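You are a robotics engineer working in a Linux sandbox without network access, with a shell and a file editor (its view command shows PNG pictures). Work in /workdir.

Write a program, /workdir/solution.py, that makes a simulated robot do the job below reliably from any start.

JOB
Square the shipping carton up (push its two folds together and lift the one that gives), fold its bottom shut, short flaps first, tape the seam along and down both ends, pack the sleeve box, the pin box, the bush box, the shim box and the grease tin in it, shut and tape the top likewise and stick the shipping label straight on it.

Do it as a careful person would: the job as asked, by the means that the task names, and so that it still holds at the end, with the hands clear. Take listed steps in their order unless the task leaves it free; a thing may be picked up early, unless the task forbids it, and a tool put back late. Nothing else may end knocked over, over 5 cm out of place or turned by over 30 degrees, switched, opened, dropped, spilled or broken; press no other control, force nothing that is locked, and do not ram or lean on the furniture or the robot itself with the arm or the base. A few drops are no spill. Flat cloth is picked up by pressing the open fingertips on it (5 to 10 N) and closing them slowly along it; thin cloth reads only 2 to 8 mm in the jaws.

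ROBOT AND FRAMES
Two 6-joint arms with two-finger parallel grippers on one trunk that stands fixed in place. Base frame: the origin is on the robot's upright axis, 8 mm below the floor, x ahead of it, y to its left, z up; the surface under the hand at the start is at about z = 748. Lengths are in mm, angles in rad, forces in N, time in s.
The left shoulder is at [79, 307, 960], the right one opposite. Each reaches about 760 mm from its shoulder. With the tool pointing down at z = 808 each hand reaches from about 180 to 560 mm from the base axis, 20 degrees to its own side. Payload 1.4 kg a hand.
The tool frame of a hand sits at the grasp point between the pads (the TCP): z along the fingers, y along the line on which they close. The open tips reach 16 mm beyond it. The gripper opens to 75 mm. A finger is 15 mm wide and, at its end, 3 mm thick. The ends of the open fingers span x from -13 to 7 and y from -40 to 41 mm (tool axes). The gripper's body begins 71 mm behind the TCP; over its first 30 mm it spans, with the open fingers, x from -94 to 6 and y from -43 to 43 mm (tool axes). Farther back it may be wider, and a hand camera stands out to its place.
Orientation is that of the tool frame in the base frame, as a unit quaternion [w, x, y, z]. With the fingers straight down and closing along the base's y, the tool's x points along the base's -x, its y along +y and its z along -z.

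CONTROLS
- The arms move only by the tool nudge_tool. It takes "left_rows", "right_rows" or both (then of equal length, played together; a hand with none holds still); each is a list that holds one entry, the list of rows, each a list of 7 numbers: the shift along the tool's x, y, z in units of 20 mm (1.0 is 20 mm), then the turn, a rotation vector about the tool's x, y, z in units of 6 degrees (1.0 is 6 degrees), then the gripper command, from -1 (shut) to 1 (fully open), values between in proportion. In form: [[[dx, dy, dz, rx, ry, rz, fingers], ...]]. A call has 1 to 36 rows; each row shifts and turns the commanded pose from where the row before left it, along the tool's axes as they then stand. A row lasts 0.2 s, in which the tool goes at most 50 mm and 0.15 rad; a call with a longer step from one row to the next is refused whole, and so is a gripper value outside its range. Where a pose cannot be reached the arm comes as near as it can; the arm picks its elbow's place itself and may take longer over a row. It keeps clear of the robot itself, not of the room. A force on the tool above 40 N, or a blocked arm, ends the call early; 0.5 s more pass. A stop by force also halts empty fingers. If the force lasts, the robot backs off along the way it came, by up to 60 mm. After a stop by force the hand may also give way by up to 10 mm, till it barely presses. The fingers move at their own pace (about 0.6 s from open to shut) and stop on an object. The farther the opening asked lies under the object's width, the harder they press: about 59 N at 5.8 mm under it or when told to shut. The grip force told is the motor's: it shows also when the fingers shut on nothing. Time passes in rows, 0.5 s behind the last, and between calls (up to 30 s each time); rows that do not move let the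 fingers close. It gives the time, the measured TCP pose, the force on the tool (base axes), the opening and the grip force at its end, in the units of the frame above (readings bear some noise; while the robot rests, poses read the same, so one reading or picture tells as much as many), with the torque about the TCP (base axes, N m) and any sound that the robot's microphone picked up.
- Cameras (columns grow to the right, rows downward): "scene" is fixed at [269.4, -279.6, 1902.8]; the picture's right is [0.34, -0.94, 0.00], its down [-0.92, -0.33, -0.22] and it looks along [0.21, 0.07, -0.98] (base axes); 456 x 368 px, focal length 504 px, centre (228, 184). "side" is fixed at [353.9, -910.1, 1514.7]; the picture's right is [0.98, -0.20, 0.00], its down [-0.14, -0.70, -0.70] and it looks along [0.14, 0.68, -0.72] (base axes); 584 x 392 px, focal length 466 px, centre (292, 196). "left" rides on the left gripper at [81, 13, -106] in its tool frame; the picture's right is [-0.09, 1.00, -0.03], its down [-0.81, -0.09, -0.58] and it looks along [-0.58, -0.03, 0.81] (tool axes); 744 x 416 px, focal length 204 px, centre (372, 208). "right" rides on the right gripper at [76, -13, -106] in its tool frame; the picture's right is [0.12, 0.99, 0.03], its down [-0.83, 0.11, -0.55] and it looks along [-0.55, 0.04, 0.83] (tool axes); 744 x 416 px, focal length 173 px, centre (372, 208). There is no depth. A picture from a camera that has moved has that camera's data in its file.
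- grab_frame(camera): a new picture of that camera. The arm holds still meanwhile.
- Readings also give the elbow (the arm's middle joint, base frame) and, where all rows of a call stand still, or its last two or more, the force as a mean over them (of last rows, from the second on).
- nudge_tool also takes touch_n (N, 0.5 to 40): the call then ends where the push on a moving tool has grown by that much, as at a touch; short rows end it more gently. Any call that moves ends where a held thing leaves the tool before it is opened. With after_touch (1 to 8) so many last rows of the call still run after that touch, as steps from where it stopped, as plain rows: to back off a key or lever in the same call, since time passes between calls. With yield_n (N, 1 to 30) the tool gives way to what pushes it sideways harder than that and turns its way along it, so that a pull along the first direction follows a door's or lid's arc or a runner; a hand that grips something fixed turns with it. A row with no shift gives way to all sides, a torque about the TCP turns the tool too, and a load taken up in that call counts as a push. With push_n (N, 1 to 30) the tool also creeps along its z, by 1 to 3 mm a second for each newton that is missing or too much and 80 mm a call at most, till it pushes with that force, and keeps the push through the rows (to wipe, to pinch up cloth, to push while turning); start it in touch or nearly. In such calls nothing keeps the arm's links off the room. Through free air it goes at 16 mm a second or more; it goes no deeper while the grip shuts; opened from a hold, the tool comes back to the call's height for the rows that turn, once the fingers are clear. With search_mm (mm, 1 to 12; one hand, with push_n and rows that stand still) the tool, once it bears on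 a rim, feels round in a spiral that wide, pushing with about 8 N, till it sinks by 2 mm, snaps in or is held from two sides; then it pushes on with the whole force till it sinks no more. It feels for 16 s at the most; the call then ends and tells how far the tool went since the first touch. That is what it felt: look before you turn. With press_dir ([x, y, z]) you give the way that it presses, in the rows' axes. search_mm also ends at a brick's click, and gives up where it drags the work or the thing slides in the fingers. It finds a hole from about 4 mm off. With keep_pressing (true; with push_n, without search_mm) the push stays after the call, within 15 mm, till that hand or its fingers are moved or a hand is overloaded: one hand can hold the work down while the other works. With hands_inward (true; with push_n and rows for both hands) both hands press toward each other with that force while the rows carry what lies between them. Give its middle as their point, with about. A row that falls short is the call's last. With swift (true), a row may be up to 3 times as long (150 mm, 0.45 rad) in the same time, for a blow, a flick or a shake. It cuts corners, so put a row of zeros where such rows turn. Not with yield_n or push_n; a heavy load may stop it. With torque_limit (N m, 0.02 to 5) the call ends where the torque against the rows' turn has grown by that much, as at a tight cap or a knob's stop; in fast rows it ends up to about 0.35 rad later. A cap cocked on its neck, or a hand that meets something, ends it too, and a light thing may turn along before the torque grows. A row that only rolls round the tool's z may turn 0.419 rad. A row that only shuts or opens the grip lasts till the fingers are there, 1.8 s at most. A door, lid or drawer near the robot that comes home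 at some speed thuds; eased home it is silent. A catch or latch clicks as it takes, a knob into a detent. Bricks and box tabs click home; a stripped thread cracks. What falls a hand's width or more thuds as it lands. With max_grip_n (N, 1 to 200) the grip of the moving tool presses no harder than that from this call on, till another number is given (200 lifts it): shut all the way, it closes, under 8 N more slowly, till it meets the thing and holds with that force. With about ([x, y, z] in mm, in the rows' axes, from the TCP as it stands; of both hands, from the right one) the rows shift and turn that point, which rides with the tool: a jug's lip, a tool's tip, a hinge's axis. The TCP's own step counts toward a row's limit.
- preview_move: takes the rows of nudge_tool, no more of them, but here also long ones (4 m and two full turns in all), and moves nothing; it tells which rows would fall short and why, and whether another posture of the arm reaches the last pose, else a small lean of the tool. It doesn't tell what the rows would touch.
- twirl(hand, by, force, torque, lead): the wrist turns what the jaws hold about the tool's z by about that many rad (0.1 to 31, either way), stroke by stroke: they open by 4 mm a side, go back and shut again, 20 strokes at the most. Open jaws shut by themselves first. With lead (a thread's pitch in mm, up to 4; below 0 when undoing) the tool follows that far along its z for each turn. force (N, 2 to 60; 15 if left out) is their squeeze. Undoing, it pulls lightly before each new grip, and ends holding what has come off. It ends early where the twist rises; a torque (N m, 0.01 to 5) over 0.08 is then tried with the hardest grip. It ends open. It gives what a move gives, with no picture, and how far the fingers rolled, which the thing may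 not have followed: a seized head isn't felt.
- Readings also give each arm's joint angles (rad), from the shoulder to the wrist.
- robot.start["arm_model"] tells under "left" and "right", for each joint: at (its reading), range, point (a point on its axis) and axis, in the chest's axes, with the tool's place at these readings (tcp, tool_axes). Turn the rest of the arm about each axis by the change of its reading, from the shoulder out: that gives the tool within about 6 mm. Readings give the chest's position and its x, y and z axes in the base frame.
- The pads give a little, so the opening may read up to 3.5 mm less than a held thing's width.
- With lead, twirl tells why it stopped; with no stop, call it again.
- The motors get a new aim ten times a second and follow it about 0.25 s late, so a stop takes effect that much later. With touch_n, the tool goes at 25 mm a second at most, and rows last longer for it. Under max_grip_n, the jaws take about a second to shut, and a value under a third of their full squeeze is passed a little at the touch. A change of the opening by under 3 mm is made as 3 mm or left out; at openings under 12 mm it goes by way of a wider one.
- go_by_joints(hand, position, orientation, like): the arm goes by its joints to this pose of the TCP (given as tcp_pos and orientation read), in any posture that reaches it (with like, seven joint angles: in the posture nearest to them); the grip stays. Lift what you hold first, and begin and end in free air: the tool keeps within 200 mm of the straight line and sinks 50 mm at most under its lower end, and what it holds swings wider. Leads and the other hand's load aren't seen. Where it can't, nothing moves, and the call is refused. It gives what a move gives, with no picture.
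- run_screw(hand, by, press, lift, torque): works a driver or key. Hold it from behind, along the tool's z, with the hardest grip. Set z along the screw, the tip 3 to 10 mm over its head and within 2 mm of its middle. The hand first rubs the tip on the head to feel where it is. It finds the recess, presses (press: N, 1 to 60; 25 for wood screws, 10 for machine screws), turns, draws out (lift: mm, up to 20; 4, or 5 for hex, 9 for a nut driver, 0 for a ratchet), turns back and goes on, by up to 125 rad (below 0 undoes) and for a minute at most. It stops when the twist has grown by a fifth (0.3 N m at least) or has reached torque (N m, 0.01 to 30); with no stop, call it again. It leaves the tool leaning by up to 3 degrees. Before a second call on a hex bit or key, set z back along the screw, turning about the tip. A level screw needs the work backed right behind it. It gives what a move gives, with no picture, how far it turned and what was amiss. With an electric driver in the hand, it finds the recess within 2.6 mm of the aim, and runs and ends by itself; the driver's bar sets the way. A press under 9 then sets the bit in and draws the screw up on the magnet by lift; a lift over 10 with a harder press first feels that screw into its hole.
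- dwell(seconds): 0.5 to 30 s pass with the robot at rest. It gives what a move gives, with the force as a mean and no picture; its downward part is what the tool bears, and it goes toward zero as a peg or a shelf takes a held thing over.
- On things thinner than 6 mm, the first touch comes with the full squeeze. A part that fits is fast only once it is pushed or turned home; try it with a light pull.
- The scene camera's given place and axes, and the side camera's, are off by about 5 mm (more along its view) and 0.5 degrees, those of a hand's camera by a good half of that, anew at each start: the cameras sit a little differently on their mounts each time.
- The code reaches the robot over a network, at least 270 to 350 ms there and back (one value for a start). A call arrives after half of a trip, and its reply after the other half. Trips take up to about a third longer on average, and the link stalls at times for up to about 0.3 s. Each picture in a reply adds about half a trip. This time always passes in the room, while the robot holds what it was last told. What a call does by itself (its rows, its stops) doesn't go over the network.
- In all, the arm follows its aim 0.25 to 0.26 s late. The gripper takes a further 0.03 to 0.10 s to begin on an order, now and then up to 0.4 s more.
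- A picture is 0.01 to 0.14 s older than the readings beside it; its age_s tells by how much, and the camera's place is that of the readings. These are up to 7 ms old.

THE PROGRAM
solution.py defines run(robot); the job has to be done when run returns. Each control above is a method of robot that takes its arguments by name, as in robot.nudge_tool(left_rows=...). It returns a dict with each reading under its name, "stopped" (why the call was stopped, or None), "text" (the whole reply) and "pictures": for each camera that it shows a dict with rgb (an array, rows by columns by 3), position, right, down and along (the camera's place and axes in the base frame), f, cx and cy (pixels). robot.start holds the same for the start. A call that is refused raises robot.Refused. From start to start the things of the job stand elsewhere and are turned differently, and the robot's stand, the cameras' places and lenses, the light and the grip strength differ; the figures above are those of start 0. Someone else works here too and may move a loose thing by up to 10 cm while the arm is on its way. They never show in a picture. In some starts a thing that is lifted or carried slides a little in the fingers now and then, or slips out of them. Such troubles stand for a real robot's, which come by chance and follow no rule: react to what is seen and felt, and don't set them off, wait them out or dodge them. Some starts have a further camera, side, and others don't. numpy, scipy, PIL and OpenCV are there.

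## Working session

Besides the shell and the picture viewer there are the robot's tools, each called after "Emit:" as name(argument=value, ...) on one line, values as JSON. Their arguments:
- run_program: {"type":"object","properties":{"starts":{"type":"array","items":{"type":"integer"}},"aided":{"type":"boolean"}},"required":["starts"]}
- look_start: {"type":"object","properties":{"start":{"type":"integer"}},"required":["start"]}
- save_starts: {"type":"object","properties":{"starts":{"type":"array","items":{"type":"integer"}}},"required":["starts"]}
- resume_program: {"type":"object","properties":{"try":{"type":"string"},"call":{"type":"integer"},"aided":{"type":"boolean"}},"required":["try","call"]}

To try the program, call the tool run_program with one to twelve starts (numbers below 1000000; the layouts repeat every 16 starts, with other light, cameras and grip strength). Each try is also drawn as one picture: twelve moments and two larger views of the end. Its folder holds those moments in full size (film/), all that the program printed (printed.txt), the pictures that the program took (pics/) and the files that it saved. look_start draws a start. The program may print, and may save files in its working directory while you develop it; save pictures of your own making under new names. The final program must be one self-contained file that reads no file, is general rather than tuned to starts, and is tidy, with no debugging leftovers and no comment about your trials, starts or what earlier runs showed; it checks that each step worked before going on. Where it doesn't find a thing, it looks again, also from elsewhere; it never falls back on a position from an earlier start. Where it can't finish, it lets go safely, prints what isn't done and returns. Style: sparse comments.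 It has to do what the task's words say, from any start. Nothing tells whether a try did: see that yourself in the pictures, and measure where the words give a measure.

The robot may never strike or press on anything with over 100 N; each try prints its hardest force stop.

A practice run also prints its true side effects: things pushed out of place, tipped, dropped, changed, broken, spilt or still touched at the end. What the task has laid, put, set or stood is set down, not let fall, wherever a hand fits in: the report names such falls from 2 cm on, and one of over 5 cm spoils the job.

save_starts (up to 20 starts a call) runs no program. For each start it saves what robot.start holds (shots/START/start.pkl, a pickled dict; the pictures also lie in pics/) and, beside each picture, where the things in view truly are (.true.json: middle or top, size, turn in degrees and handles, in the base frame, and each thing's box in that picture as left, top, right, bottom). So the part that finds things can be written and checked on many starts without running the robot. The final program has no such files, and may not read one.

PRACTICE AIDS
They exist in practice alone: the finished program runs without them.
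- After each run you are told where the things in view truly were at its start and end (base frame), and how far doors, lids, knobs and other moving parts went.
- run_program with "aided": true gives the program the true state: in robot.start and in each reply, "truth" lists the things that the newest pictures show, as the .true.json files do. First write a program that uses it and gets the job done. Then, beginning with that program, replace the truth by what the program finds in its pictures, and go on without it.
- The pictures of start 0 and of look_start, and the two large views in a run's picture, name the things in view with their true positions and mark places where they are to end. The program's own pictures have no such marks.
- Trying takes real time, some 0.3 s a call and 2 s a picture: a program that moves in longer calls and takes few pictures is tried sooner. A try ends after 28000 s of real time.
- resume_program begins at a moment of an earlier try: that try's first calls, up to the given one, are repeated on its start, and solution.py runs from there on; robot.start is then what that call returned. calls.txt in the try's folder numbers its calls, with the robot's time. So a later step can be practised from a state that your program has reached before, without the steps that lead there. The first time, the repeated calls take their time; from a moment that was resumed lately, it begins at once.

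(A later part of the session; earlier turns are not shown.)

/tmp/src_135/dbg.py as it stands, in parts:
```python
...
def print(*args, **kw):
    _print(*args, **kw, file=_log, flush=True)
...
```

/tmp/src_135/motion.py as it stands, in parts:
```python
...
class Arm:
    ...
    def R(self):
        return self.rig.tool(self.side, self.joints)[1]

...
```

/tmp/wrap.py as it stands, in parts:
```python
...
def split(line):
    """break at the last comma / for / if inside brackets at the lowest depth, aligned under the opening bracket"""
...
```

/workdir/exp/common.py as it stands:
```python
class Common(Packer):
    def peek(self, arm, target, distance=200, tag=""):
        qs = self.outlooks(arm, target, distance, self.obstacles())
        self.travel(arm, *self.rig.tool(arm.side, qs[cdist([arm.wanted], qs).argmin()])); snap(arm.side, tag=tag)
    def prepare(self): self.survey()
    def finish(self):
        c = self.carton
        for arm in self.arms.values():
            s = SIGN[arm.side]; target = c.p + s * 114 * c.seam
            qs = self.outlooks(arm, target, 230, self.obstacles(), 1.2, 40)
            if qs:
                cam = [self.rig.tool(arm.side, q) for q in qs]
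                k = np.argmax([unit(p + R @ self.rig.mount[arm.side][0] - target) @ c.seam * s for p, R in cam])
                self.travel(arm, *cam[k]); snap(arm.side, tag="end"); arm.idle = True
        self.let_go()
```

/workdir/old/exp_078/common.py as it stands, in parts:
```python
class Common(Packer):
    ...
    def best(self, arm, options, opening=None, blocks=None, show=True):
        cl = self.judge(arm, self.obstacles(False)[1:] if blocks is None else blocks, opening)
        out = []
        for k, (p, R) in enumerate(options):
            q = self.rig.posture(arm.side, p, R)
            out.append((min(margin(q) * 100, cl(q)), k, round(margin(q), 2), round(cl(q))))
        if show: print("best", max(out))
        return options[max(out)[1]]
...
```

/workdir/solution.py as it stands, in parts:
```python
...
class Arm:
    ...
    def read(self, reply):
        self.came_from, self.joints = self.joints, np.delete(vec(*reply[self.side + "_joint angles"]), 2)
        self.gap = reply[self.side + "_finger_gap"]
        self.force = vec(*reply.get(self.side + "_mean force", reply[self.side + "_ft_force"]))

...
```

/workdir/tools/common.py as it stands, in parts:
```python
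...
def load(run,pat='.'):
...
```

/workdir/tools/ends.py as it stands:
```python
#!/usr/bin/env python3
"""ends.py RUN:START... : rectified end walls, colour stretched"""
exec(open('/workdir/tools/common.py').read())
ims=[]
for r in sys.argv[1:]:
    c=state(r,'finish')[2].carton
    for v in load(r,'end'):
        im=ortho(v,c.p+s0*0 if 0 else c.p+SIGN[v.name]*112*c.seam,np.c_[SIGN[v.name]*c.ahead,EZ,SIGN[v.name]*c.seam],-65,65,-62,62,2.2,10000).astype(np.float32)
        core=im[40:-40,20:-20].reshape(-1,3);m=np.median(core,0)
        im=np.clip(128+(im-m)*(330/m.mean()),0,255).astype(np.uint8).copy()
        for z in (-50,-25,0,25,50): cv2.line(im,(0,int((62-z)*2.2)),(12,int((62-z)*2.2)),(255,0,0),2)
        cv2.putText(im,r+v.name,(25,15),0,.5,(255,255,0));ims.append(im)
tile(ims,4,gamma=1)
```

View /workdir/v/ends136.png

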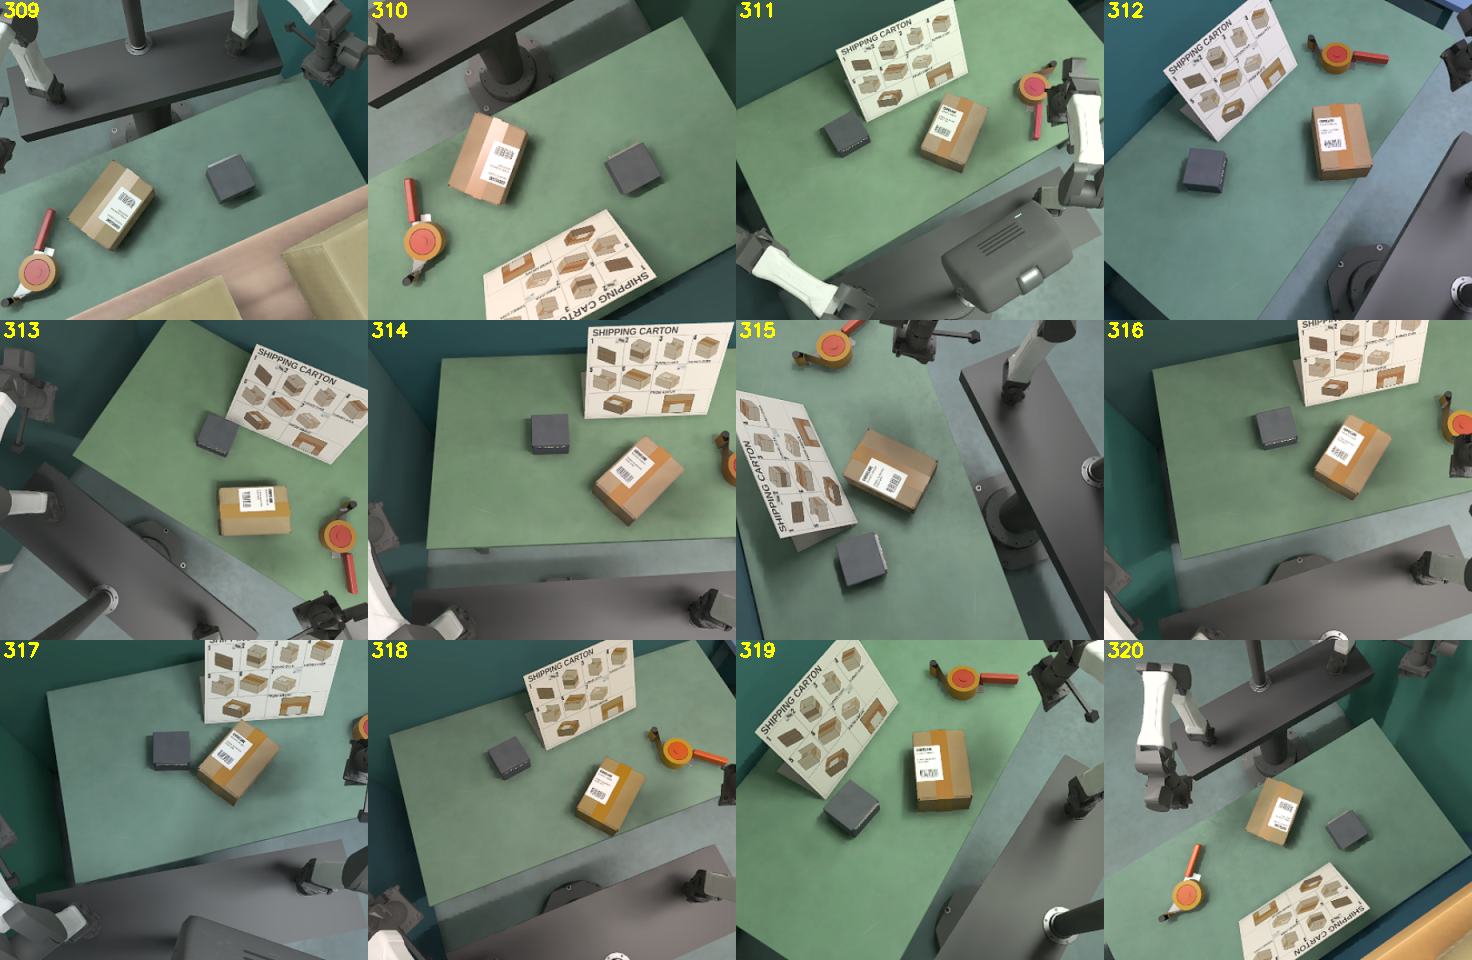

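```bash
cd /workdir && cat > /tmp/e136.py <<'E'
import cv2,glob,numpy as np,json,os
T={309:(442,-217,799,-51),310:(465,-213,798,-50),311:(438,-206,780,-50),312:(465,-210,793,-49),313:(461,-206,790,-50),314:(448,-206,795,-49),315:(468,-250,784,-50),316:(460,-249,789,-50),317:(468,-208,781,-50),318:(444,-214,781,-51),319:(445,-215,787,-51),320:(443,-223,797,-53)}
ims=[]
for s,(x,y,z,a) in T.items():
    fs=sorted(glob.glob(f'runs/136_start{s}/pics/*.png'),key=lambda f:int(os.path.basename(f).split('_')[0]))[-9:]
    u=np.array([np.cos(np.radians(a)),np.sin(np.radians(a)),0])
    for e in (-1,1):
        c=np.array([x,y,z])+112*e*u;best=[]
        for f in fs:
            j=json.load(open(f[:-3]+'json'));p=np.array(j['position']);R=np.array([j['right'],j['down'],j['along']]);d=R@(c-p)
            px=d[:2]/d[2]*j['f']+(j['cx'],j['cy'])
            if d[2]>0 and 20<px[0]<724 and 10<px[1]<200: best.append(((p-c)@u*e/np.linalg.norm(p-c),f,px,j['f']/d[2]))
        k,f,px,sc=max(best,key=lambda b:b[0])
        n=int(230*sc);i=cv2.getRectSubPix(cv2.imread(f),(n,n),tuple(map(float,px)));i=cv2.resize(i,(240,240),interpolation=cv2.INTER_CUBIC)
        h=cv2.cvtColor((255*(i/255)**.6).astype(np.uint8),cv2.COLOR_BGR2HSV).astype(float);h[...,1]=np.clip(h[...,1]*1.9,0,255)
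        i=cv2.cvtColor(h.astype(np.uint8),cv2.COLOR_HSV2BGR)[::-1,::-1].copy();cv2.putText(i,f'{s} {e} {k:.2f}',(3,14),0,.5,(255,255,255));ims.append(i)
cv2.imwrite('v/walls136.png',np.vstack([np.hstack(ims[k:k+6]) for k in range(0,24,6)]))
E
python3 /tmp/e136.py
```

```text
(no output)
```

View /workdir/v/walls136.png

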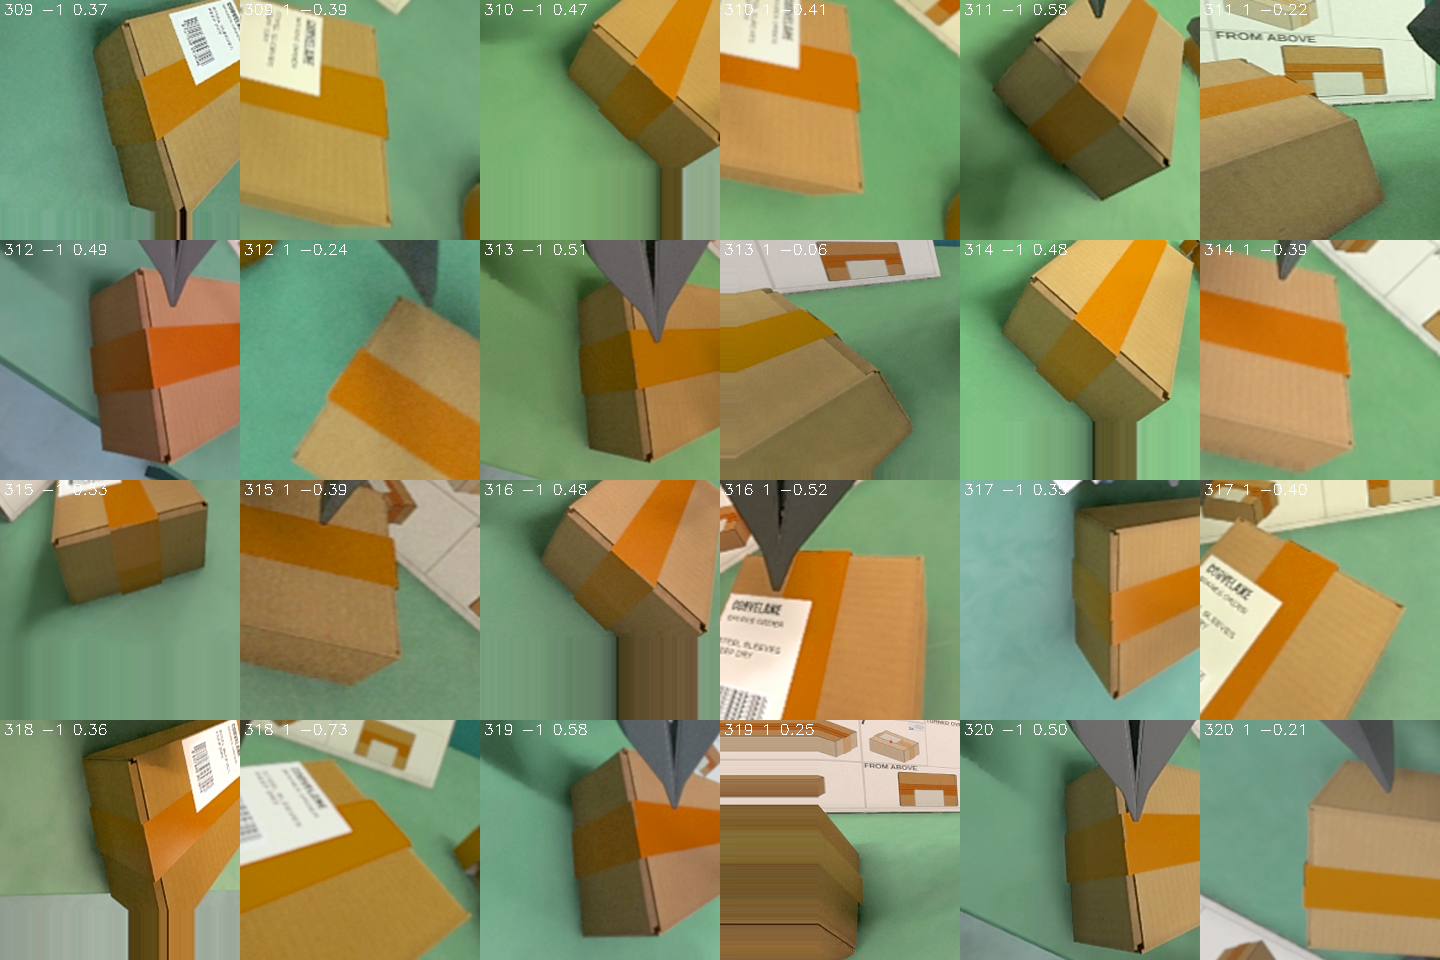

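```bash
cd /workdir && OMP_NUM_THREADS=1 python3 tools/ends.py 130:272 130:278 130:279 130:282 130:286 130:287 130:291 134:289 && python3 - <<'E'
import ast
def body(f,n):
    t=ast.parse(open(f).read())
    class S(ast.NodeTransformer):
        def visit_Expr(s,e): return None if isinstance(e.value,ast.Call) and getattr(e.value.func,'id','') in('note','snap') else e
    return [ast.dump(S().visit(x)) for x in ast.walk(t) if isinstance(x,ast.FunctionDef) and x.name==n]
print('same taping code:',body('runs/130_start272/solution.py','tape')==body('solution.py','tape'))
E
grep -n "open(\|pickle\|truth\|note(\|snap(\|imwrite" solution.py; grep -n "^import\|^from\|print(" solution.py
```

```text
same taping code: False
6:import contextlib
7:import copy
8:import functools
9:import math
10:import re
12:import cv2
13:import numpy as np
14:from scipy.spatial.distance import cdist
15:from scipy.spatial.transform import Rotation
2354:            print(f"The tape gun is not back in its place: {trouble}.")
2371:            print(f"Stopped because {trouble}. Not done: {', '.join(name for name, _ in steps[k:])}.")
```

View /workdir/v/m.png

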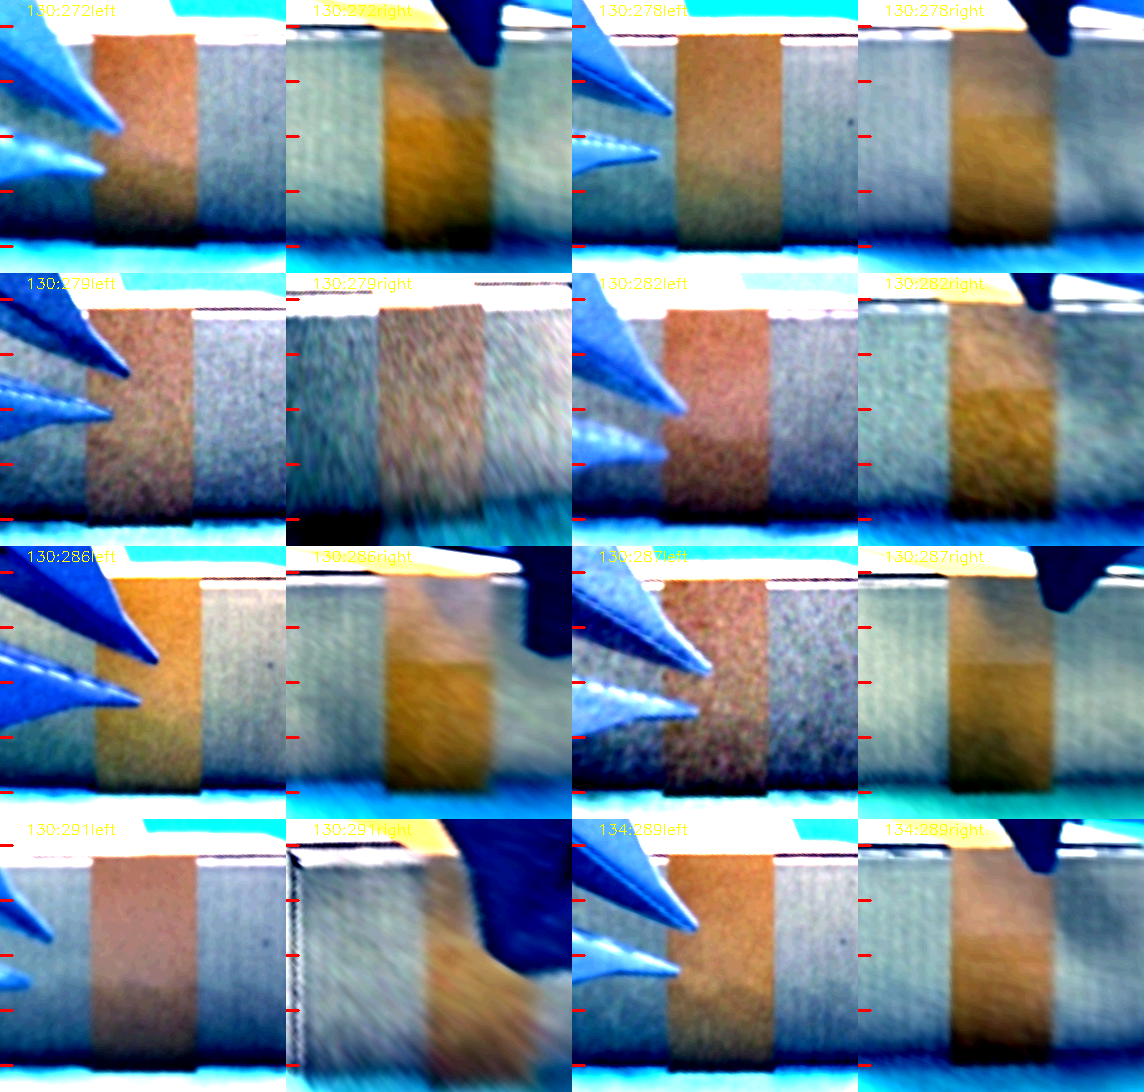

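```bash
cd /workdir && python3 - <<'E'
import ast,difflib
def src(f,n):
    t=ast.parse(open(f).read())
    return [l for x in ast.walk(t) if isinstance(x,ast.FunctionDef) and x.name==n for l in ast.unparse(x).splitlines()]
for l in difflib.unified_diff(src('runs/130_start272/solution.py','tape'),src('solution.py','tape'),lineterm='',n=0):
    if l[0]!='@': print(l[:150])
E
cmp solution.py runs/136_start309/solution.py && echo unchanged; head -5 solution.py
```

```text
--- 
+++ 
-    def tell(tag):
-        r = right.tip - top
-        note(' ', tag, vec(r @ pull, r[2], r @ far), ang(), [l for l in self.last['text'].split('\n') if 'heard' in l])
-
-        tell((along, up))
-        tell('on')
-    tell('over')
-    tell('top')
-        tell(along)
-    tell('off')
-    tell('cut')
unchanged
"""Squares a flat carton up, folds and tapes its bottom, packs it, shuts and tapes its top and labels it.

The hand cameras calibrate the arms on the flat carton and find all things. Each step is a plan of poses with a free
style, which is searched for reach and clearance, and is checked by sight, feel or sound before the next begins.
"""
```

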